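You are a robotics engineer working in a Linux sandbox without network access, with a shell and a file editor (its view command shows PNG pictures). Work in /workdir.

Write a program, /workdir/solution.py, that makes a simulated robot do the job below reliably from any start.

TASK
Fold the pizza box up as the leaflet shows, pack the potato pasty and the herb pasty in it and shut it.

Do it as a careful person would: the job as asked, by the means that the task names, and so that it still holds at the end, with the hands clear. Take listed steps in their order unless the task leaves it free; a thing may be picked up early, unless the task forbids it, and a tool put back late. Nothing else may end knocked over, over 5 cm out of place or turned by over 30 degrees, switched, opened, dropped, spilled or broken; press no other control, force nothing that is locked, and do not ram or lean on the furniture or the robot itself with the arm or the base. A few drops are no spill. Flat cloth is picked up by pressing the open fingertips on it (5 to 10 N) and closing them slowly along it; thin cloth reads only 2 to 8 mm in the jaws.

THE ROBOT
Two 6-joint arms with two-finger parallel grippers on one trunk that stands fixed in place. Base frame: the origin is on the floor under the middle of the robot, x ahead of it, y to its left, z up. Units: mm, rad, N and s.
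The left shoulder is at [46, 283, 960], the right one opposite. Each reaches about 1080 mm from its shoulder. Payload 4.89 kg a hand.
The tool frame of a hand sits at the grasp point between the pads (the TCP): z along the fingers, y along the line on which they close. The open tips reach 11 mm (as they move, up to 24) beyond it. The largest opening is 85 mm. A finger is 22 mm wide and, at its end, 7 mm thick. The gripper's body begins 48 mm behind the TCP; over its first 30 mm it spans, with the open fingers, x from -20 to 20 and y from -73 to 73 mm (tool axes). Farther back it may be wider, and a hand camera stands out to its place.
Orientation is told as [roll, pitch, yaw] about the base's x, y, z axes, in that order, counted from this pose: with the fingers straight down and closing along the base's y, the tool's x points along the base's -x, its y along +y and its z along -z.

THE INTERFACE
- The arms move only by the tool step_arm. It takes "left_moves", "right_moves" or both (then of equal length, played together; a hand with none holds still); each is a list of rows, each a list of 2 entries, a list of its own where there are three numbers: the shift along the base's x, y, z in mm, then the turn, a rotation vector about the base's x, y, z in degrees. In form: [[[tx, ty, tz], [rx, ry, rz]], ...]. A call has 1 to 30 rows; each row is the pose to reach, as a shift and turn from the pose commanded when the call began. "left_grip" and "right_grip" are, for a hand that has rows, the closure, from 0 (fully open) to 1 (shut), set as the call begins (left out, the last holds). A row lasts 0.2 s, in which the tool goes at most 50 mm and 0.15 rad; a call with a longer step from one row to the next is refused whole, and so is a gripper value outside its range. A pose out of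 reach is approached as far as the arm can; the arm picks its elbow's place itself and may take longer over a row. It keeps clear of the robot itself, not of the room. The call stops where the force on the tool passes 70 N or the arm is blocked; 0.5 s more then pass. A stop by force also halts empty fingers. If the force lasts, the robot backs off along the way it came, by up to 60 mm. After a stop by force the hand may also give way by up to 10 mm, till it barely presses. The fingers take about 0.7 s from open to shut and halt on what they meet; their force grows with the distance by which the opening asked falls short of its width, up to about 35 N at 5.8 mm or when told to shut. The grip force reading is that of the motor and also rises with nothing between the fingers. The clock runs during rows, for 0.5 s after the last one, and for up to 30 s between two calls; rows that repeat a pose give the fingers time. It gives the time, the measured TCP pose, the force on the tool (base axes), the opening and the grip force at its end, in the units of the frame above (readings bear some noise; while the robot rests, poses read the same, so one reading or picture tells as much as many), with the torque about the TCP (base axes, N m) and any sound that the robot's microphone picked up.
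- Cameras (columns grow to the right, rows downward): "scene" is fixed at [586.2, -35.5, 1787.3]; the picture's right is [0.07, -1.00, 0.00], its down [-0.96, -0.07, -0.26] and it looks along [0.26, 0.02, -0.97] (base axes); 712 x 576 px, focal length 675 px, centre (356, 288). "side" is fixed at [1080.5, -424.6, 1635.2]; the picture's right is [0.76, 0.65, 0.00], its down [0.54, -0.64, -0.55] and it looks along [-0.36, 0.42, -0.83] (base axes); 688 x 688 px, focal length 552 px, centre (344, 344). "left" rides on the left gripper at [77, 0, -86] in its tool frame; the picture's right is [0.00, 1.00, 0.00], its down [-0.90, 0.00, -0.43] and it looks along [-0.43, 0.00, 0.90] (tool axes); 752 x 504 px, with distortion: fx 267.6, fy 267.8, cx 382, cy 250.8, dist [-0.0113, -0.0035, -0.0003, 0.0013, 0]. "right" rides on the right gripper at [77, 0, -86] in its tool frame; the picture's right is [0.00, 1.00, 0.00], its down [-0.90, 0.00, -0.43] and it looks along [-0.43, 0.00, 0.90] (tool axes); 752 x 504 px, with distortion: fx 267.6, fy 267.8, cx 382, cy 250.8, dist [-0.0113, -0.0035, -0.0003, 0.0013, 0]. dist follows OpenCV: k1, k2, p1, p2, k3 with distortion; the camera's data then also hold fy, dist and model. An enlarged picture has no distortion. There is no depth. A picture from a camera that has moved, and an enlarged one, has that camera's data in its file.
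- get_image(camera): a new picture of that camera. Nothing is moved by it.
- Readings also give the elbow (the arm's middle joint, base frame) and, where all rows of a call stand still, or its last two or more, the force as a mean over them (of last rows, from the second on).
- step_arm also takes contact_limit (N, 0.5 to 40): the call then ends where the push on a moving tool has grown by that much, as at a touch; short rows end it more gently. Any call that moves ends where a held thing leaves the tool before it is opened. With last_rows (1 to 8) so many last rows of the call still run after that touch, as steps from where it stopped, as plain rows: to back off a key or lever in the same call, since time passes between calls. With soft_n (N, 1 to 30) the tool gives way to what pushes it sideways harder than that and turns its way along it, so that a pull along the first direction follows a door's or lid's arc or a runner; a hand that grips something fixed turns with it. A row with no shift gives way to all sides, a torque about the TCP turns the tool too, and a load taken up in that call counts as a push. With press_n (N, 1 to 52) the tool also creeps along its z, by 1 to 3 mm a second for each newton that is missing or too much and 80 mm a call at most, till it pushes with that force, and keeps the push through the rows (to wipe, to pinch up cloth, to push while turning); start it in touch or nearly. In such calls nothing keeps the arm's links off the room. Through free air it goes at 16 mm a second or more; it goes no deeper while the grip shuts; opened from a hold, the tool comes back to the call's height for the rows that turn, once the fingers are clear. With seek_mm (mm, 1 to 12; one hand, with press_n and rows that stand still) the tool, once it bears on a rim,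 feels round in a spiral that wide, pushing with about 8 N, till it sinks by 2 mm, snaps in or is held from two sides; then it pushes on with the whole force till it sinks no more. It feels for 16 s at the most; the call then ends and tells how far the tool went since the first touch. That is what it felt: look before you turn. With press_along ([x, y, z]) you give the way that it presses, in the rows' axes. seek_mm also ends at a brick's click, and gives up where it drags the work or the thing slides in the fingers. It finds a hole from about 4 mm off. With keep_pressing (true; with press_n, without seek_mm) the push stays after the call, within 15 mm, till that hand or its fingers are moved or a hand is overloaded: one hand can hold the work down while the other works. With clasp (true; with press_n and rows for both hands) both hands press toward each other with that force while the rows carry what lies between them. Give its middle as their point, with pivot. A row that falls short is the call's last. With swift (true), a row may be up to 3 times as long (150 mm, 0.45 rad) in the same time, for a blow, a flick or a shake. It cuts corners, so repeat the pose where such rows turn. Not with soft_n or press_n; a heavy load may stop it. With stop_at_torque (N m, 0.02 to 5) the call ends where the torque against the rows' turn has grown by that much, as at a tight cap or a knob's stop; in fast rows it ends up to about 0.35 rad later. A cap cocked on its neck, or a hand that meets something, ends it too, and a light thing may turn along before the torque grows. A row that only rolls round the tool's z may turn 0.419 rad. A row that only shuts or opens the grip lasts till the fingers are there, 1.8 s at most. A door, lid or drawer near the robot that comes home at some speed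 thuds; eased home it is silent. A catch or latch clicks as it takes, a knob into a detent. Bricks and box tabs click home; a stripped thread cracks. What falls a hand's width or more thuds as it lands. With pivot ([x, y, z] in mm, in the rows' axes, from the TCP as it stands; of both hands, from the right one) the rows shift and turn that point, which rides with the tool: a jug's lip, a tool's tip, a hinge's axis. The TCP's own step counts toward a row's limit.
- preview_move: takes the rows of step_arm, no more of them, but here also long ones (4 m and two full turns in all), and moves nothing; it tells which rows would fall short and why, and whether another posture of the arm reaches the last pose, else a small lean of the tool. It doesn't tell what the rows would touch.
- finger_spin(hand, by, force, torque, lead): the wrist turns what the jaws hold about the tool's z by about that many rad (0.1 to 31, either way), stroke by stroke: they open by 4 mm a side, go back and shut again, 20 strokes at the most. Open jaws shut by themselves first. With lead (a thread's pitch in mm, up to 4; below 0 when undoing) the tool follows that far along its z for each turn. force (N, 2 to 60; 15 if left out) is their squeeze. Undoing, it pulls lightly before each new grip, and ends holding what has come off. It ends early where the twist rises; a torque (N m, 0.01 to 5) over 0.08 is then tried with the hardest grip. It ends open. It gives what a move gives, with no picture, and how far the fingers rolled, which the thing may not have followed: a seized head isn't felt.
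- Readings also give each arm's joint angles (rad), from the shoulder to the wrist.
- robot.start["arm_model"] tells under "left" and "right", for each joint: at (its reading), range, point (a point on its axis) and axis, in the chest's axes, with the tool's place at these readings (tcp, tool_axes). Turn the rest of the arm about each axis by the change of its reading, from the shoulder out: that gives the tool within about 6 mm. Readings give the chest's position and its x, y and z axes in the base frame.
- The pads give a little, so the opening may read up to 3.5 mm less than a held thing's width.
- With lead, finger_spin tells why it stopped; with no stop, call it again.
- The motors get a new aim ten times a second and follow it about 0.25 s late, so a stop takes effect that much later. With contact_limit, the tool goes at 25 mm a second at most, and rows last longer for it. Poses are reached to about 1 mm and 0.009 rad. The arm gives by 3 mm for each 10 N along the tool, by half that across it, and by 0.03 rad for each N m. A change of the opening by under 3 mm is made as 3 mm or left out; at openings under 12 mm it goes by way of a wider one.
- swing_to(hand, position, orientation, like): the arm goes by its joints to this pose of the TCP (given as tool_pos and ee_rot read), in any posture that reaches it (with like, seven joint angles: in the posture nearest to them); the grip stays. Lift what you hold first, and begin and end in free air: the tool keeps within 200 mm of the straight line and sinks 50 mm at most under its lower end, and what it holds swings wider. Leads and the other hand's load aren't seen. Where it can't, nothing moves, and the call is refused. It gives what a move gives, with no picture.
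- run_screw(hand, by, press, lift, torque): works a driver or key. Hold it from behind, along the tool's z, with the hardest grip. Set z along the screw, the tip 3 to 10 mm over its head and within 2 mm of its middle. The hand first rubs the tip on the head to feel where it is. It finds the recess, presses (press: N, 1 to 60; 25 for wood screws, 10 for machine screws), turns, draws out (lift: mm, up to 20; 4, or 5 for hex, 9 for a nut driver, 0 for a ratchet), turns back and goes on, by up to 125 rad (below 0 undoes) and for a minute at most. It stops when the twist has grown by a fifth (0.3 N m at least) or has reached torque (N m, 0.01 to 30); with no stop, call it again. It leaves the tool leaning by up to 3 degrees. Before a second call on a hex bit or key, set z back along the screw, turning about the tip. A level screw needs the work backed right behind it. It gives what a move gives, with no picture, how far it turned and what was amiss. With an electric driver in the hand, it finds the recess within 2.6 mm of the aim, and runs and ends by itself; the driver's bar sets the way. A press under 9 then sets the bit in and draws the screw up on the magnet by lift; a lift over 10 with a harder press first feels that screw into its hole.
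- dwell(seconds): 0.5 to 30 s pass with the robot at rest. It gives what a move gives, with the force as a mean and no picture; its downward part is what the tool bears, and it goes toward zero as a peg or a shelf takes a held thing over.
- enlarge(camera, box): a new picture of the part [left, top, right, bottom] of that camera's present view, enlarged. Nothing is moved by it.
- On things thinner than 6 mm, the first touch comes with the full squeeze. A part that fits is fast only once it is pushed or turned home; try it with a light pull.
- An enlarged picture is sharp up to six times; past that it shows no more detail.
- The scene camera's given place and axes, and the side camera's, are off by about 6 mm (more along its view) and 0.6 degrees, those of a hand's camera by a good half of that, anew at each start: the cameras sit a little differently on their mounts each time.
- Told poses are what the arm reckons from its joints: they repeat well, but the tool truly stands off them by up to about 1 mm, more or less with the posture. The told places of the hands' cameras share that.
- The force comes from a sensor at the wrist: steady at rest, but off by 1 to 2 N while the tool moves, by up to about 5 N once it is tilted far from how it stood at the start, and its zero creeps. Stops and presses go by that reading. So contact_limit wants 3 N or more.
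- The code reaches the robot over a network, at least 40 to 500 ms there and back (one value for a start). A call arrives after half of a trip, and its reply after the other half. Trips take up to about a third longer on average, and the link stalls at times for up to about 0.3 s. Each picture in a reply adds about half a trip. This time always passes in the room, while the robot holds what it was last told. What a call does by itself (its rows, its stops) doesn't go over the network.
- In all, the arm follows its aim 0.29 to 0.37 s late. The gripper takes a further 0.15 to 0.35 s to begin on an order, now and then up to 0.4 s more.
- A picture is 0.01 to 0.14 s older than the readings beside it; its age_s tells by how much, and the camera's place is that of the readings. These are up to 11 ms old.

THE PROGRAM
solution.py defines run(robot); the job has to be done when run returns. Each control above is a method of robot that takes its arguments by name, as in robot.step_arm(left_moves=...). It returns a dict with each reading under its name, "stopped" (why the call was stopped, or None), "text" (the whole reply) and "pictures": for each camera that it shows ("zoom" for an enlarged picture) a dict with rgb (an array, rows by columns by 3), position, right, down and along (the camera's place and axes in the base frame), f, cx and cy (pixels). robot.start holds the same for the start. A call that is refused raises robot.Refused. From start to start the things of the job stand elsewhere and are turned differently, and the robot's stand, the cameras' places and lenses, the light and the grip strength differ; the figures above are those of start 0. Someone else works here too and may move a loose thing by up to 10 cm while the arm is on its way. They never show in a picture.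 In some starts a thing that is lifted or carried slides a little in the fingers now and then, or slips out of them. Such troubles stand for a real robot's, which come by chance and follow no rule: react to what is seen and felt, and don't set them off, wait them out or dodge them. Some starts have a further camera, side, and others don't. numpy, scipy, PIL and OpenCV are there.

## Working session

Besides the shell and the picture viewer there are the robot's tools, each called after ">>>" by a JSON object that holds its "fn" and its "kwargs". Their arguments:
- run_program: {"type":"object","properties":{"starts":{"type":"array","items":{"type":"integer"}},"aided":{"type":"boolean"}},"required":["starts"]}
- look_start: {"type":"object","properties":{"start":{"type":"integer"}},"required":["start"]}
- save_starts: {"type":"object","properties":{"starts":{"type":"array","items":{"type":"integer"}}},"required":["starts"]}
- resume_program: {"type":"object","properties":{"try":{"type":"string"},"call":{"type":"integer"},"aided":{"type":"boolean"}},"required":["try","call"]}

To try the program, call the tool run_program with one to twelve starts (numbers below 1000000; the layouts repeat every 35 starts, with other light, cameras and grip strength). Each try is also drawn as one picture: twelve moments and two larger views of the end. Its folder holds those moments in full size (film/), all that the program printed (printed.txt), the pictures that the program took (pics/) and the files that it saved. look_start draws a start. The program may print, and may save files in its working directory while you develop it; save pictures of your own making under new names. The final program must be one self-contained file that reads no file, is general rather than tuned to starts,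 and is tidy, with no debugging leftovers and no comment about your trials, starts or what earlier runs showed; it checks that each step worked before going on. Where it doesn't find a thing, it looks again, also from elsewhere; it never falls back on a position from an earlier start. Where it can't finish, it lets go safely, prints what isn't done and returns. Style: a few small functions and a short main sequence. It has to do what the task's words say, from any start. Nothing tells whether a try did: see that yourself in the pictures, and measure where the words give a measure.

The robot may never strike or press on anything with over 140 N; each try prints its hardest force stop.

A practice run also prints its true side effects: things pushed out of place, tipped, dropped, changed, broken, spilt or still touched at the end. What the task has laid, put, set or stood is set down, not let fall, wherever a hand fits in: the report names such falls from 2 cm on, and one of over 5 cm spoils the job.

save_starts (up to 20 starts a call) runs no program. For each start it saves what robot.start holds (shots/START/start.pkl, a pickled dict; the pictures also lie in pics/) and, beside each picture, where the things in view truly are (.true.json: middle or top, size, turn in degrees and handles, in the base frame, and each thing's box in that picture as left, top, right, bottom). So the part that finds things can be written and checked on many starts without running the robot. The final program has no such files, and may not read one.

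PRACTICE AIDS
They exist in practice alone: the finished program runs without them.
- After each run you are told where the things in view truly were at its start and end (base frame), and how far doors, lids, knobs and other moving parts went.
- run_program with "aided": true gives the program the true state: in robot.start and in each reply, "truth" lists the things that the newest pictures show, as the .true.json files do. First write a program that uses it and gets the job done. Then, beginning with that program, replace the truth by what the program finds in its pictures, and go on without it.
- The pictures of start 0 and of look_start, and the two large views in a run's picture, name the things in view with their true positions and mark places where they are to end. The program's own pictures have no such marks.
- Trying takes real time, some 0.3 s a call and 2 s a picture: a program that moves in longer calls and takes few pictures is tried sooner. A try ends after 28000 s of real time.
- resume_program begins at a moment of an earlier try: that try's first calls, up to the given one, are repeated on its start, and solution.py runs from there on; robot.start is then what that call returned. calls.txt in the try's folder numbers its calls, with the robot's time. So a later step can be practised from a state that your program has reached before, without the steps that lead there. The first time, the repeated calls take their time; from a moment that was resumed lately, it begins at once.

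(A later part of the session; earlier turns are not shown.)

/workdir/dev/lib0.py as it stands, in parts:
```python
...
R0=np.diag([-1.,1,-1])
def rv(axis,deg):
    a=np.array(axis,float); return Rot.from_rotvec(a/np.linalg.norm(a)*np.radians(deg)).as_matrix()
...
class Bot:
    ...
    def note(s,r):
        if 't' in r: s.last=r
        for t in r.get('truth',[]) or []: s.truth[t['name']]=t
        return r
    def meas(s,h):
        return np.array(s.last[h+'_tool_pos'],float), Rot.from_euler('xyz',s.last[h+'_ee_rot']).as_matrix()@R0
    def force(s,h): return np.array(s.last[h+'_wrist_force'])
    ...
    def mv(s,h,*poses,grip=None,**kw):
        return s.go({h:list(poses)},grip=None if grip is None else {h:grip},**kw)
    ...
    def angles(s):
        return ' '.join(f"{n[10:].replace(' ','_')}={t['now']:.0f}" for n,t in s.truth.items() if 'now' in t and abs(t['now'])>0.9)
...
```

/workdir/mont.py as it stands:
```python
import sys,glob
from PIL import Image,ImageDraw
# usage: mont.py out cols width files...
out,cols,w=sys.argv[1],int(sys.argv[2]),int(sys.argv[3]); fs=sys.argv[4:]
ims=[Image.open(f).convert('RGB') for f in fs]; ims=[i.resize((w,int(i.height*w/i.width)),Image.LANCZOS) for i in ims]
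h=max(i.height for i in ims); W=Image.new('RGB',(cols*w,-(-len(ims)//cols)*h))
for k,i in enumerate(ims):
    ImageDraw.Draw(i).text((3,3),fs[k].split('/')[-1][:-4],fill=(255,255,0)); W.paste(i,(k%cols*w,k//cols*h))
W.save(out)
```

>>> {"fn": "run_program", "kwargs": {"starts": [0], "aided": true}}

```text
start 0: the program ran to its end; ended at 67 s after 49 calls; force stops 0; side effects: pastybox is still touched; picture: runs/007_start0/film.png
truly, at the start (base frame, mm): pizza box middle [786.0, 38.0, 741.0], turned 4.0 degrees; potato pasty middle [869.0, -239.0, 763.0], turned -105.0 degrees; pizza box inside top [786.0, 40.0, 743.0], turned 4.0 degrees; herb pasty middle [963.0, -274.0, 763.0], turned -114.0 degrees; pizza box left lid wing middle [673.0, 251.0, 741.0], turned to 0.0 degrees (shut 90.0, open 0.0); pizza box left back ear middle [672.0, 140.0, 741.0], turned to 0.0 degrees (shut 90.0, open 0.0); pizza box lid middle [769.0, 255.0, 741.0], turned to 0.0 degrees (shut 90.0, open 0.0); pizza box back wall middle [778.0, 149.0, 741.0], turned to -0.0 degrees (shut 90.0, open 0.0); pizza box left side middle [680.0, 30.0, 741.0], turned to 0.0 degrees (shut 90.0, open 0.0); pizza box lid flap middle [762.0, 356.0, 741.0], turned to 0.0 degrees (shut 90.0, open 0.0); pizza box left front ear middle [689.0, -82.0, 741.0], turned to -0.0 degrees (shut 90.0, open 0.0); pizza box inner wall middle [799.0, -128.0, 741.0], turned to 0.0 degrees (shut 90.0, open 0.0); pizza box right lid wing middle [865.0, 265.0, 741.0], turned to 0.0 degrees (shut 90.0, open 0.0)
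truly, at the end (base frame, mm): pizza box middle [791.0, 39.0, 741.0], turned 6.0 degrees; potato pasty middle [869.0, -239.0, 763.0], turned -105.0 degrees; pizza box inside top [791.0, 41.0, 743.0], turned 6.0 degrees; herb pasty middle [963.0, -274.0, 763.0], turned -114.0 degrees; pizza box left side middle [697.0, 29.0, 762.0], turned to 57.8 degrees (shut 90.0, open 0.0); pizza box right side middle [897.0, 50.0, 742.0], turned to 0.0 degrees (shut 90.0, open 0.0); pizza box left front ear middle [708.0, -82.0, 762.0], turned to -0.0 degrees (shut 90.0, open 0.0); pizza box back wall middle [780.0, 150.0, 741.0], turned to 0.0 degrees (shut 90.0, open 0.0); pizza box right back ear middle [885.0, 160.0, 742.0], turned to 0.1 degrees (shut 90.0, open 0.0); pizza box front wall middle [802.0, -72.0, 742.0], turned to 0.1 degrees (shut 90.0, open 0.0); pizza box left back ear middle [686.0, 140.0, 762.0], turned to 0.0 degrees (shut 90.0, open 0.0); pizza box right front ear middle [908.0, -62.0, 742.0], turned to 0.0 degrees (shut 90.0, open 0.0); pizza box wall top middle [805.0, -100.0, 742.0], turned to -0.0 degrees (shut 90.0, open 0.0); pizza box inner wall middle [808.0, -127.0, 742.0], turned to -0.0 degrees (shut 90.0, open 0.0); pizza box lid middle [769.0, 255.0, 742.0], turned to -0.0 degrees (shut 90.0, open 0.0); pizza box right lid wing middle [865.0, 268.0, 742.0], turned to 0.0 degrees (shut 90.0, open 0.0)
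truly, parts that move: pizza box left lid wing turns from 90 (shut) to 0 (open) degrees: 0 at the start, 0 to 0 on the way, 0 at the end; pizza box left back ear turns from 90 (shut) to 0 (open) degrees: 0 at the start, 0 to 0 on the way, 0 at the end; pizza box lid turns from 90 (shut) to 0 (open) degrees: 0 at the start, 0 to 0 on the way, -0 at the end; pizza box back wall turns from 90 (shut) to 0 (open) degrees: -0 at the start, -0 to -0 on the way, 0 at the end; pizza box left side turns from 90 (shut) to 0 (open) degrees: 0 at the start, 0 to 114.4 on the way, 57.8 at the end; pizza box lid flap turns from 90 (shut) to 0 (open) degrees: 0 at the start, 0 to 0 on the way, 0 at the end; pizza box left front ear turns from 90 (shut) to 0 (open) degrees: -0 at the start, -0 to -0 on the way, -0 at the end; pizza box inner wall turns from 90 (shut) to 0 (open) degrees: 0 at the start, 0 to 0 on the way, -0 at the end
[3] press: p=[813.6  65.6 762.9] err=[0. 0. 0.] F=[-4.4 -1.  34.8] w=0.0 st= | box [786.0, 38.0, 741.0] 4.0 t0 
[-41.7   0.  -13.9]
table [-97.7 -29.9  14.4] [-0.  -0.2  2.4] [786.0, 38.0, 741.0] 4.0  stopped in row 7 (right hand): the force on the tool changed by as much as was a
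edge [-88.2 -30.1  14.1] [-2.2 -0.4  2.3] [786.0, 38.0, 741.0] 4.0  stopped in row 7 (right hand): the force on the tool changed by as much as was a
-129.96017172979634 0.2551696656421881
arc 0 [-87.8 -30.   13.8] [-10.5  -1.5   3. ] [786.0, 38.0, 741.0] 4.0  
arc 4 [-87.  -29.9  16.3] [-10.1  -2.2  -0.4] [787.0, 38.0, 741.0] 4.0 left_side=3 
arc 8 [-86.7 -30.1  19.5] [-9.6 -0.9 -0.6] [787.0, 38.0, 741.0] 5.0 left_side=6 
arc 12 [-86.1 -30.   21.9] [-9.  -1.5 -2.1] [787.0, 38.0, 741.0] 5.0 left_side=10 
arc 20 [-84.4 -30.5  28.5] [-9.  -1.6 -3.1] [787.0, 38.0, 741.0] 5.0 left_side=17 
arc 30 [-77.  -30.4  38.5] [-0.5 -0.2  0.4] [787.0, 38.0, 741.0] 5.0 left_side=7 
arc 45 [-69.8 -30.1  49.4] [-0.9  0.5 -0.2] [787.0, 38.0, 741.0] 5.0 left_side=7 
off [-103.1  -29.9   48.6] [ 0.7 -1.1  0.3] [787.0, 38.0, 741.0] 5.0 left_side=7 
push -100 [-61.9 -30.3  52.3] [-13.6  -1.    9.8] [792.0, 39.0, 741.0] 6.0 left_side=54 
off [-103.2  -29.7   48.3] [ 0.1 -0.8  0.4] [792.0, 39.0, 741.0] 6.0 left_side=24 
push -82 [-41.  -29.6  46.7] [-3.   0.3 -2. ] [792.0, 39.0, 741.0] 6.0 left_side=81 
off [-103.4  -29.8   48.9] [0.9 0.3 0.7] [791.0, 39.0, 741.0] 6.0 left_side=40 
push -70 [-29.7 -29.8  47.3] [-4.6 -0.8 -2.5] [791.0, 39.0, 741.0] 6.0 left_side=99 
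off [-103.4  -30.1   48.7] [ 1.3 -0.1  0.5] [791.0, 39.0, 741.0] 6.0 left_side=49 
push -60 [-19.8 -29.   48.2] [-4.2 -0.4 -0.5] [791.0, 39.0, 741.0] 6.0 left_side=114 
off [-103.6  -29.8   48.4] [ 0.7 -0.5  0. ] [791.0, 39.0, 741.0] 6.0 left_side=58
```

```bash
cd /workdir
cat > dev/e4.py <<'EOF'
def run(robot):
    B=Bot(robot)
    c,Q=np.array([791,39,740]),rv(Z,6)
    P=lambda u,v,z: c+Q@np.array([u,v,z],float)
    L=lambda p: Q.T@(p-c)
    def look(tag,h='right'):
        B.note(robot.get_image(camera=h)); print(tag,L(B.meas('right')[0]),Q.T@B.force('right'),B.truth['pizza box']['centre'],B.truth['pizza box']['yaw'],B.angles(),(B.last['stopped'] or '')[:80])
    B.mv('right',(B.cmd['right'][0]+[0,0,70],B.cmd['right'][1]),grip=1)
    RR=Q@rv(X,15)@R0
    off=RR@np.array([-11,-7.5,24.2]); print(Q.T@off)
    T=lambda u,v,z: (P(u,v,z)-off,RR)
    def A(a,r=36):
        t=np.radians(a); return T(-81.4-r*np.cos(t)-1.5*np.sin(t),-30,1.5+r*np.sin(t)-1.5*np.cos(t))
    B.mv('right',T(-125,-30,100),T(-125,-30,36))
    for amax,wait in ((114,10),(135,0),(155,0),(170,0),(180,0),(184,10)):
        B.mv('right',*[A(a) for a in np.linspace(90,amax,10)],step=8)
        if wait: robot.dwell(seconds=wait)
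        look(f'push {amax} {wait}')
        B.mv('right',*[A(a) for a in np.linspace(amax,90,10)],T(-125,-30,36),step=8); look('off')
    robot.dwell(seconds=30); look('later')
    robot.get_image(camera='side')
EOF
cat dev/lib0.py dev/e4.py > solution.py
```

```text
(no output)
```

>>> {"fn": "resume_program", "kwargs": {"try": "007_start0", "call": 49, "aided": true}}

```text
start 0: the program ran to its end; ended at 173 s after 31 calls; force stops 0; side effects: pastybox is still touched; picture: runs/008_start0/film.png
truly, at the start (base frame, mm): pizza box middle [786.0, 38.0, 741.0], turned 4.0 degrees; potato pasty middle [869.0, -239.0, 763.0], turned -105.0 degrees; pizza box inside top [786.0, 40.0, 743.0], turned 4.0 degrees; herb pasty middle [963.0, -274.0, 763.0], turned -114.0 degrees; pizza box left lid wing middle [673.0, 251.0, 741.0], turned to 0.0 degrees (shut 90.0, open 0.0); pizza box left back ear middle [672.0, 140.0, 741.0], turned to 0.0 degrees (shut 90.0, open 0.0); pizza box lid middle [769.0, 255.0, 741.0], turned to 0.0 degrees (shut 90.0, open 0.0); pizza box back wall middle [778.0, 149.0, 741.0], turned to -0.0 degrees (shut 90.0, open 0.0); pizza box left side middle [680.0, 30.0, 741.0], turned to 0.0 degrees (shut 90.0, open 0.0); pizza box lid flap middle [762.0, 356.0, 741.0], turned to 0.0 degrees (shut 90.0, open 0.0); pizza box left front ear middle [689.0, -82.0, 741.0], turned to -0.0 degrees (shut 90.0, open 0.0); pizza box inner wall middle [799.0, -128.0, 741.0], turned to 0.0 degrees (shut 90.0, open 0.0); pizza box right lid wing middle [865.0, 265.0, 741.0], turned to 0.0 degrees (shut 90.0, open 0.0)
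truly, at the end (base frame, mm): pizza box middle [791.0, 39.0, 741.0], turned 6.0 degrees; potato pasty middle [869.0, -239.0, 763.0], turned -105.0 degrees; pizza box inside top [791.0, 40.0, 743.0], turned 6.0 degrees; herb pasty middle [963.0, -274.0, 763.0], turned -114.0 degrees; pizza box left side middle [713.0, 30.0, 766.0], turned to 96.6 degrees (shut 90.0, open 0.0); pizza box right side middle [896.0, 50.0, 742.0], turned to 0.0 degrees (shut 90.0, open 0.0); pizza box left front ear middle [703.0, -75.0, 768.0], turned to -45.1 degrees (shut 90.0, open 0.0); pizza box back wall middle [779.0, 149.0, 741.0], turned to 0.0 degrees (shut 90.0, open 0.0); pizza box right back ear middle [885.0, 160.0, 742.0], turned to 0.1 degrees (shut 90.0, open 0.0); pizza box left back ear middle [683.0, 130.0, 768.0], turned to -45.1 degrees (shut 90.0, open 0.0); pizza box front wall middle [802.0, -72.0, 742.0], turned to 0.0 degrees (shut 90.0, open 0.0); pizza box right front ear middle [908.0, -62.0, 742.0], turned to 0.0 degrees (shut 90.0, open 0.0); pizza box wall top middle [805.0, -100.0, 742.0], turned to -0.0 degrees (shut 90.0, open 0.0); pizza box lid middle [768.0, 255.0, 741.0], turned to -0.0 degrees (shut 90.0, open 0.0); pizza box inner wall middle [808.0, -127.0, 742.0], turned to -0.0 degrees (shut 90.0, open 0.0); pizza box right lid wing middle [863.0, 268.0, 742.0], turned to 0.0 degrees (shut 90.0, open 0.0)
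truly, parts that move: pizza box left lid wing turns from 90 (shut) to 0 (open) degrees: 0 at the start, 0 to 0 on the way, 0 at the end; pizza box left back ear turns from 90 (shut) to 0 (open) degrees: 0 at the start, -78.9 to 0 on the way, -45.1 at the end; pizza box lid turns from 90 (shut) to 0 (open) degrees: 0 at the start, 0 to 0 on the way, -0 at the end; pizza box back wall turns from 90 (shut) to 0 (open) degrees: -0 at the start, -0 to -0 on the way, 0 at the end; pizza box left side turns from 90 (shut) to 0 (open) degrees: 0 at the start, 0 to 161.5 on the way, 96.6 at the end; pizza box lid flap turns from 90 (shut) to 0 (open) degrees: 0 at the start, 0 to 0 on the way, 0 at the end; pizza box left front ear turns from 90 (shut) to 0 (open) degrees: -0 at the start, -78.9 to -0 on the way, -45.1 at the end; pizza box inner wall turns from 90 (shut) to 0 (open) degrees: 0 at the start, 0 to 0 on the way, -0 at the end
[ 11.   -1.  -25.3]
push 114 10 [-79.6 -29.4  60.4] [-3.7 -0.8  0.8] [791.0, 39.0, 741.0] 6.0 left_side=112 
off [-135.6  -29.1   61.7] [-0.1 -0.5  0. ] [791.0, 39.0, 741.0] 6.0 left_side=65 
push 135 0 [-68.5 -29.   54.2] [-4.1 -0.7  2.3] [791.0, 39.0, 741.0] 6.0 left_side=131 
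off [-135.3  -28.6   61.5] [ 0.6 -0.1  0.4] [791.0, 39.0, 741.0] 6.0 left_side=71 
push 155 0 [-62.8 -28.9  48.4] [-12.6  -1.8  11. ] [791.0, 39.0, 741.0] 6.0 left_side=144 left_front_ear=-19 left_back_ear=-19 
off [-135.3  -29.    61.3] [ 0.9 -0.5  0.5] [791.0, 39.0, 741.0] 6.0 left_side=78 left_front_ear=-8 left_back_ear=-8 
push 170 0 [-60.3 -29.4  44.2] [-18.   -2.5  21.2] [791.0, 39.0, 741.0] 6.0 left_side=152 left_front_ear=-43 left_back_ear=-43 
off [-135.3  -28.9   61.2] [ 0.6 -0.2  0.6] [791.0, 39.0, 741.0] 6.0 left_side=85 left_front_ear=-32 left_back_ear=-32 
push 180 0 [-57.3 -29.4  38. ] [-12.3  -1.5  22.2] [791.0, 39.0, 741.0] 6.0 left_side=161 left_front_ear=-78 left_back_ear=-78 
off [-135.9  -29.2   61.3] [ 0.7 -0.4  0.9] [791.0, 39.0, 741.0] 6.0 left_side=90 left_front_ear=-38 left_back_ear=-38 
push 184 10 [-57.6 -29.3  37.6] [-13.5  -1.2  25.4] [791.0, 39.0, 741.0] 6.0 left_side=162 left_front_ear=-79 left_back_ear=-79 
off [-135.5  -28.8   61.3] [1.  0.1 0.7] [791.0, 39.0, 741.0] 6.0 left_side=97 left_front_ear=-45 left_back_ear=-45 
later [-135.5  -28.8   61.3] [1.  0.1 0.7] [791.0, 39.0, 741.0] 6.0 left_side=97 left_front_ear=-45 left_back_ear=-45
```

```bash
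cd /workdir
python3 - <<'EOF'
s=open('dev/e4.py').read()
s=s.replace("((114,10),(135,0),(155,0),(170,0),(180,0),(184,10))","((135,0),(135,0),(135,0),(135,5),(135,10),(135,30),(135,60),(135,120))")
s=s.replace("if wait: robot.dwell(seconds=wait)","for k in range(0,wait,30): B.note(robot.dwell(seconds=min(30,wait)))")
open('dev/e4.py','w').write(s)
EOF
cat dev/lib0.py dev/e4.py > solution.py
```

```text
(no output)
```

>>> {"fn": "resume_program", "kwargs": {"try": "007_start0", "call": 49, "aided": true}}

```text
start 0: the program ran to its end; ended at 398 s after 46 calls; force stops 0; side effects: pastybox is still touched; picture: runs/009_start0/film.png
truly, at the start (base frame, mm): pizza box middle [786.0, 38.0, 741.0], turned 4.0 degrees; potato pasty middle [869.0, -239.0, 763.0], turned -105.0 degrees; pizza box inside top [786.0, 40.0, 743.0], turned 4.0 degrees; herb pasty middle [963.0, -274.0, 763.0], turned -114.0 degrees; pizza box left lid wing middle [673.0, 251.0, 741.0], turned to 0.0 degrees (shut 90.0, open 0.0); pizza box left back ear middle [672.0, 140.0, 741.0], turned to 0.0 degrees (shut 90.0, open 0.0); pizza box lid middle [769.0, 255.0, 741.0], turned to 0.0 degrees (shut 90.0, open 0.0); pizza box back wall middle [778.0, 149.0, 741.0], turned to -0.0 degrees (shut 90.0, open 0.0); pizza box left side middle [680.0, 30.0, 741.0], turned to 0.0 degrees (shut 90.0, open 0.0); pizza box lid flap middle [762.0, 356.0, 741.0], turned to 0.0 degrees (shut 90.0, open 0.0); pizza box left front ear middle [689.0, -82.0, 741.0], turned to -0.0 degrees (shut 90.0, open 0.0); pizza box inner wall middle [799.0, -128.0, 741.0], turned to 0.0 degrees (shut 90.0, open 0.0); pizza box right lid wing middle [865.0, 265.0, 741.0], turned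 to 0.0 degrees (shut 90.0, open 0.0)
truly, at the end (base frame, mm): pizza box middle [791.0, 38.0, 741.0], turned 6.0 degrees; potato pasty middle [869.0, -239.0, 763.0], turned -105.0 degrees; pizza box inside top [791.0, 40.0, 743.0], turned 6.0 degrees; herb pasty middle [963.0, -274.0, 763.0], turned -114.0 degrees; pizza box left side middle [705.0, 29.0, 766.0], turned to 78.8 degrees (shut 90.0, open 0.0); pizza box right side middle [896.0, 50.0, 742.0], turned to 0.0 degrees (shut 90.0, open 0.0); pizza box back wall middle [779.0, 149.0, 741.0], turned to 0.0 degrees (shut 90.0, open 0.0); pizza box left front ear middle [717.0, -83.0, 766.0], turned to 0.0 degrees (shut 90.0, open 0.0); pizza box right back ear middle [884.0, 160.0, 742.0], turned to 0.0 degrees (shut 90.0, open 0.0); pizza box front wall middle [803.0, -72.0, 742.0], turned to 0.1 degrees (shut 90.0, open 0.0); pizza box left back ear middle [693.0, 139.0, 766.0], turned to 0.0 degrees (shut 90.0, open 0.0); pizza box right front ear middle [908.0, -62.0, 742.0], turned to 0.0 degrees (shut 90.0, open 0.0); pizza box wall top middle [806.0, -100.0, 742.0], turned to -0.0 degrees (shut 90.0, open 0.0); pizza box lid middle [767.0, 254.0, 741.0], turned to -0.0 degrees (shut 90.0, open 0.0); pizza box inner wall middle [809.0, -128.0, 742.0], turned to -0.0 degrees (shut 90.0, open 0.0); pizza box right lid wing middle [863.0, 268.0, 742.0], turned to 0.0 degrees (shut 90.0, open 0.0)
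truly, parts that move: pizza box left lid wing turns from 90 (shut) to 0 (open) degrees: 0 at the start, 0 to 0 on the way, 0 at the end; pizza box left back ear turns from 90 (shut) to 0 (open) degrees: 0 at the start, 0 to 0 on the way, 0 at the end; pizza box lid turns from 90 (shut) to 0 (open) degrees: 0 at the start, 0 to 0 on the way, -0 at the end; pizza box back wall turns from 90 (shut) to 0 (open) degrees: -0 at the start, -0 to -0 on the way, 0 at the end; pizza box left side turns from 90 (shut) to 0 (open) degrees: 0 at the start, 0 to 132.6 on the way, 78.8 at the end; pizza box lid flap turns from 90 (shut) to 0 (open) degrees: 0 at the start, 0 to 0 on the way, 0 at the end; pizza box left front ear turns from 90 (shut) to 0 (open) degrees: -0 at the start, -0 to -0 on the way, 0 at the end; pizza box inner wall turns from 90 (shut) to 0 (open) degrees: 0 at the start, 0 to 0 on the way, -0 at the end
[ 11.   -1.  -25.3]
push 135 0 [-68.5 -29.5  54.3] [-3.7  0.7  2.7] [791.0, 39.0, 741.0] 6.0 left_side=131 
off [-135.9  -29.3   61.4] [ 0.5 -0.4  0.6] [791.0, 39.0, 741.0] 6.0 left_side=68 
push 135 0 [-68.2 -29.2  54.7] [-3.7  0.3  2.7] [791.0, 39.0, 741.0] 6.0 left_side=132 
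off [-135.2  -28.8   61.3] [ 0.6 -0.2  0.7] [791.0, 39.0, 741.0] 6.0 left_side=72 
push 135 0 [-68.  -29.   54.1] [-3.2 -0.2  1.4] [791.0, 39.0, 741.0] 6.0 left_side=132 
off [-135.3  -29.2   61.3] [0.5 0.9 0.6] [791.0, 39.0, 741.0] 6.0 left_side=75 
push 135 5 [-68.2 -29.3  54.1] [-2.3  1.1  2.9] [791.0, 39.0, 741.0] 6.0 left_side=132 
off [-135.5  -28.9   61.2] [ 0.6 -0.1  0.2] [791.0, 39.0, 741.0] 6.0 left_side=78 
push 135 10 [-68.2 -29.3  54.4] [-3.2  0.3  1.8] [791.0, 39.0, 741.0] 6.0 left_side=132 
off [-135.3  -29.    61.4] [-0.1 -0.3  0.5] [791.0, 39.0, 741.0] 6.0 left_side=78 
push 135 30 [-67.8 -29.2  54. ] [-2.9 -0.4  3.1] [791.0, 38.0, 741.0] 6.0 left_side=133 
off [-135.3  -28.6   61.7] [0.3 0.5 0.5] [791.0, 38.0, 741.0] 6.0 left_side=79 
push 135 60 [-67.8 -29.2  54.2] [-2.5  0.5  1.4] [791.0, 38.0, 741.0] 6.0 left_side=132 
off [-135.5  -29.2   61.4] [0.7 0.  0.7] [791.0, 38.0, 741.0] 6.0 left_side=79 
push 135 120 [-68.2 -29.2  54.5] [-1.7  0.5  2.2] [791.0, 38.0, 741.0] 6.0 left_side=132 
off [-135.4  -28.8   61.5] [0.6 0.5 0.7] [791.0, 38.0, 741.0] 6.0 left_side=79 
later [-135.4  -28.8   61.5] [0.6 0.5 0.7] [791.0, 38.0, 741.0] 6.0 left_side=79
```

```bash
cd /workdir
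cat > top.py <<'EOF'
import numpy as np,cv2,pickle,json
def proj(pic,P):
    d=P-np.array(pic['position']); z=d@np.array(pic['along'])
    x=d@np.array(pic['right'])/z; y=d@np.array(pic['down'])/z
    if pic.get('dist') is not None:
        k1,k2,p1,p2,k3=pic['dist']; r=x*x+y*y; g=1+k1*r+k2*r*r+k3*r**3
        x,y=x*g+2*p1*x*y+p2*(r+2*x*x),y*g+p1*(r+2*y*y)+2*p2*x*y
    return np.stack([pic['cx']+pic['f']*x,pic['cy']+pic.get('fy',pic['f'])*y],-1)
if __name__=='__main__':
    ims=[]
    for s in range(20):
        st=pickle.load(open(f'shots/{s}/start.pkl','rb')); pic=st['pictures']['scene']
        xs=np.arange(1300,500,-3.);ys=np.arange(650,-550,-3.)
        G=np.stack(np.broadcast_arrays(xs[:,None],ys[None,:],740.),-1)
        m=proj(pic,G).astype(np.float32)
        im=cv2.remap(pic['rgb'],m[...,0],m[...,1],cv2.INTER_LINEAR)
        for x in (600,800,1000): cv2.line(im,(0,int((1300-x)/3)),(400,int((1300-x)/3)),(255,255,255),1)
        for y in (-200,0,200,400): cv2.line(im,(int((650-y)/3),0),(int((650-y)/3),300),(255,255,255) if y else (255,0,0),1)
        cv2.putText(im,str(s),(3,20),0,.7,(255,255,0),2); ims.append(im)
    cv2.imwrite('pics/m.png',np.vstack([np.hstack(ims[i:i+5]) for i in range(0,20,5)])[...,::-1])
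    print(pic.keys())
EOF
python3 top.py; grep -h -o '"name": "cooling board"[^}]*' shots/{1,2,3}/pics/000_s*.true.json | head -3
```

```text
dict_keys(['position', 'right', 'down', 'along', 'f', 'cx', 'cy', 'age_s', 'rgb'])
"name": "cooling board", "centre": [792.0, -160.0, 746.0], "size": [150.0, 220.0, 12.0], "yaw": 27.0, "tilt": 0, "foot_top_z": [740.0, 752.0], "box": [373, 135, 486, 268]
"name": "cooling board", "centre": [792.0, -160.0, 746.0], "size": [150.0, 220.0, 12.0], "yaw": 27.0, "tilt": 0, "foot_top_z": [740.0, 752.0], "box": [376, 264, 481, 341]
"name": "cooling board", "centre": [821.0, -169.0, 746.0], "size": [150.0, 220.0, 12.0], "yaw": 51.0, "tilt": 0, "foot_top_z": [740.0, 752.0], "box": [473, 225, 617, 371]
```

View /workdir/pics/m.png

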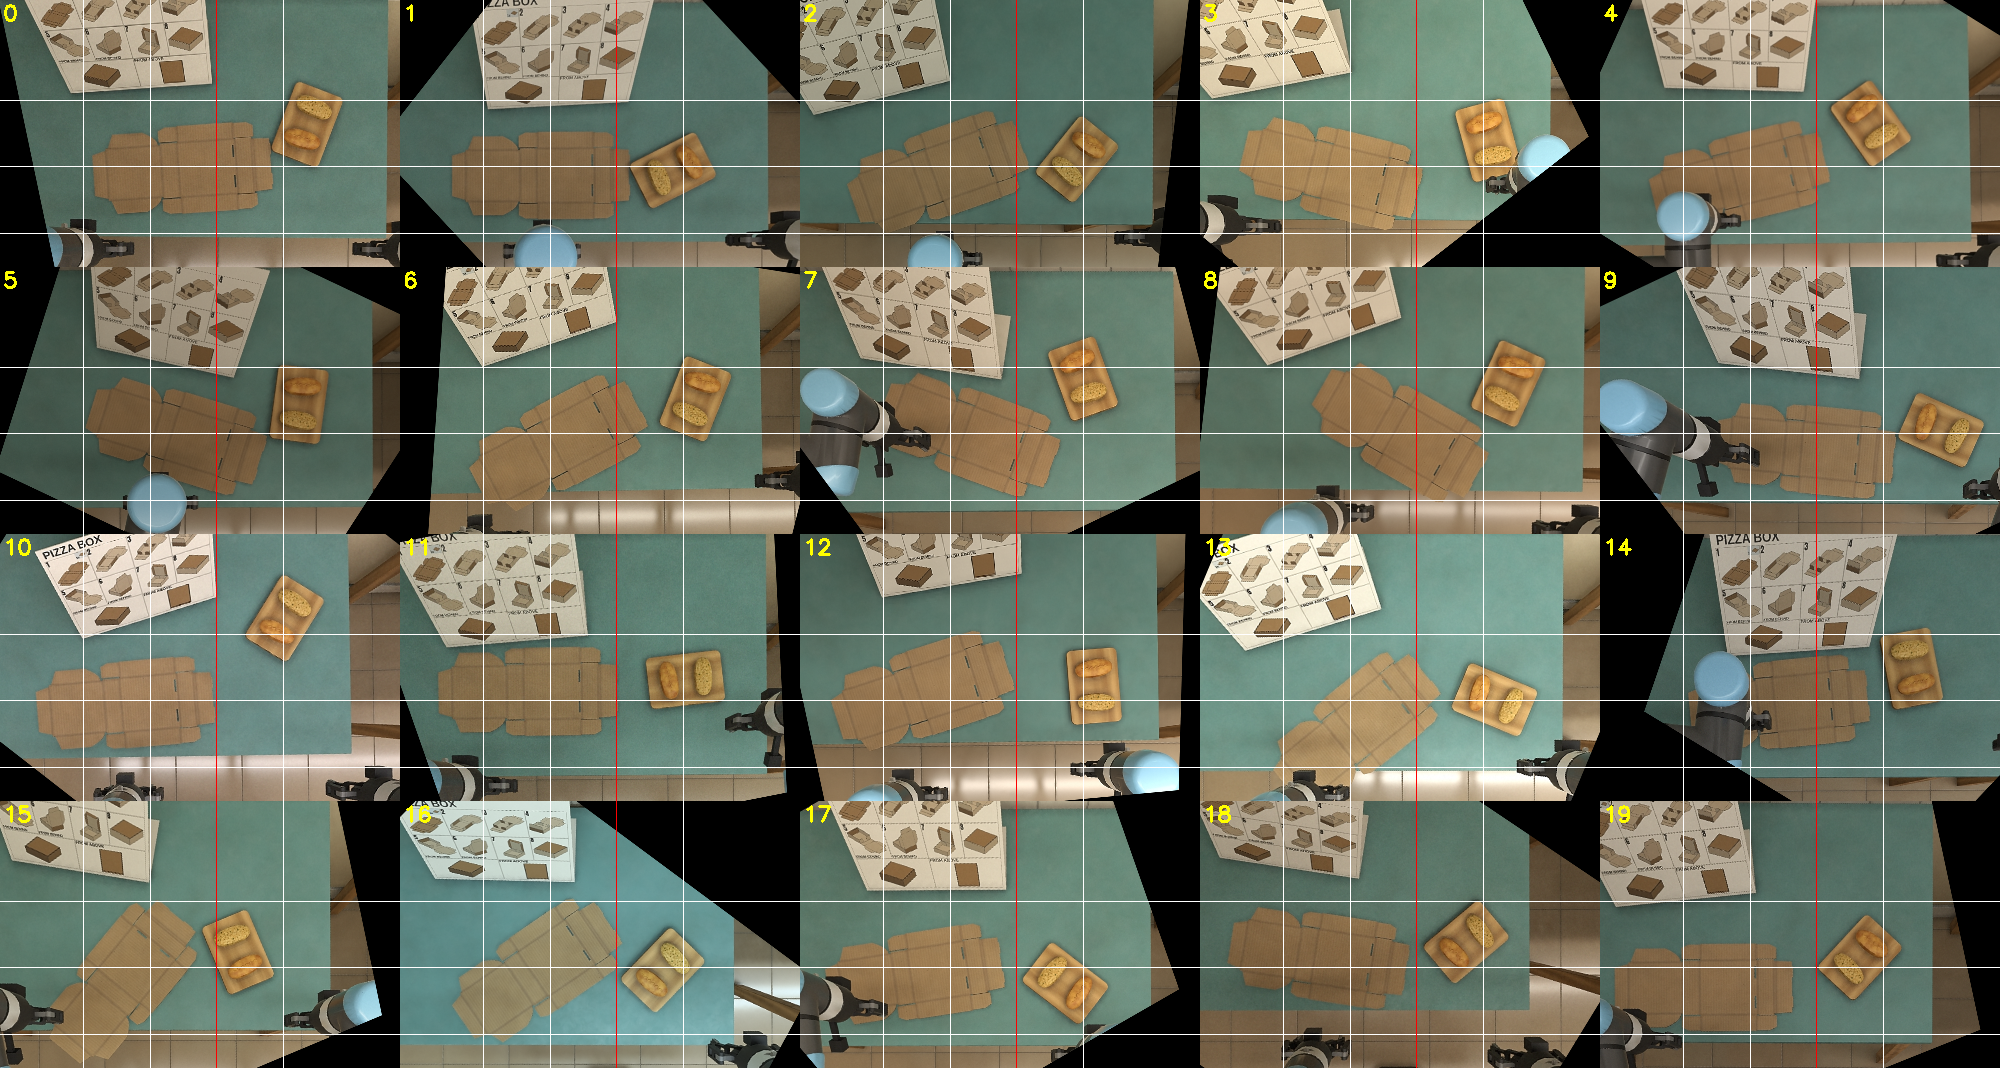

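```bash
cd /workdir
cat > outl.py <<'EOF'
import numpy as np,cv2,json
from top import proj
from PIL import Image
ims=[]
us=np.arange(140,-140,-.5); vs=np.arange(350,-205,-.5)
a=np.radians(4.45); c=np.array([786.3,38,743])
G=c+us[:,None,None]*np.array([np.cos(a),np.sin(a),0])+vs[None,:,None]*np.array([-np.sin(a),np.cos(a),0])
base=json.load(open('shots/0/pics/000_scene.json'))
out=np.zeros(G.shape,np.uint8)
for f,b in (('007',[95,240,290,420]),('006',[230,240,460,420])):
    im=np.array(Image.open(f'runs/002_start0/pics/{f}_zoom.png').convert('RGB'))
    k=min(712/(b[2]-b[0]),576/(b[3]-b[1])); m=(proj(base,G)-[(b[0]+b[2])/2,(b[1]+b[3])/2])*k+[355.5,287.5]
    w=cv2.remap(im,m[...,0].astype('f4'),m[...,1].astype('f4'),cv2.INTER_LINEAR); sel=w.sum(-1)>0; out[sel]=w[sel]
mask=(out[...,0].astype(int)-out[...,1]>5).astype('u1')
cs,_=cv2.findContours(mask,cv2.RETR_CCOMP,cv2.CHAIN_APPROX_NONE)
for cc in cs:
    if len(cc)>100:
        p=cv2.approxPolyDP(cc,1.8,True)[:,0]
        print([(float(us[y]),float(vs[x])) for x,y in p])
EOF
python3 outl.py
```

```text
[(72.5, 330.0), (-48.0, 331.0), (-60.0, 292.0), (-66.5, 289.5), (-66.5, 284.0), (-106.5, 267.5), (-107.5, 178.0), (-100.0, 162.5), (-91.5, 149.0), (-81.5, 138.5), (-76.5, 136.5), (-75.0, 134.5), (-69.0, 133.5), (-68.0, 128.0), (-71.5, 127.0), (-72.0, 78.0), (-73.5, 75.0), (-75.0, 75.5), (-74.5, 106.5), (-75.5, 130.5), (-108.5, 130.5), (-119.0, 110.0), (-119.0, 76.0), (-121.0, 74.5), (-122.5, -93.0), (-120.5, -94.5), (-121.0, -132.5), (-110.0, -153.0), (-77.5, -153.0), (-77.0, -141.0), (-75.5, -141.0), (-75.5, -146.0), (-71.0, -147.5), (-68.0, -199.5), (-56.0, -199.5), (-53.0, -202.5), (-22.0, -203.0), (-19.5, -200.0), (34.5, -200.5), (37.0, -203.5), (67.5, -204.0), (70.5, -201.0), (83.0, -201.0), (87.0, -149.0), (91.5, -147.5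), (91.5, -140.5), (93.0, -140.5), (93.5, -154.5), (123.5, -155.0), (127.0, -154.5), (137.0, -135.5), (137.5, -96.5), (139.0, -95.5), (140.0, -57.0), (139.5, 107.5), (128.5, 129.0), (96.0, 129.0), (95.0, 74.0), (93.0, 73.5), (91.5, 76.5), (92.0, 125.5), (88.0, 127.0), (89.5, 132.0), (95.0, 133.0), (104.0, 138.5), (112.5, 147.5), (120.0, 158.5), (129.0, 176.0), (130.0, 265.5), (90.0, 282.5), (89.5, 288.5), (84.5, 289.5)]
[(-75.5, -94.0), (-74.0, -99.0), (-75.0, -101.5), (-75.5, -139.5), (-76.5, -140.0), (-77.0, -96.0)]
[(-18.0, -89.5), (-19.0, -93.0), (-45.0, -93.0), (-55.0, -91.5), (-55.0, -89.0), (-52.5, -87.5), (-19.0, -88.0)]
[(72.0, -90.5), (71.0, -93.5), (36.0, -93.5), (35.0, -92.5), (35.5, -88.5), (71.0, -89.0)]
```

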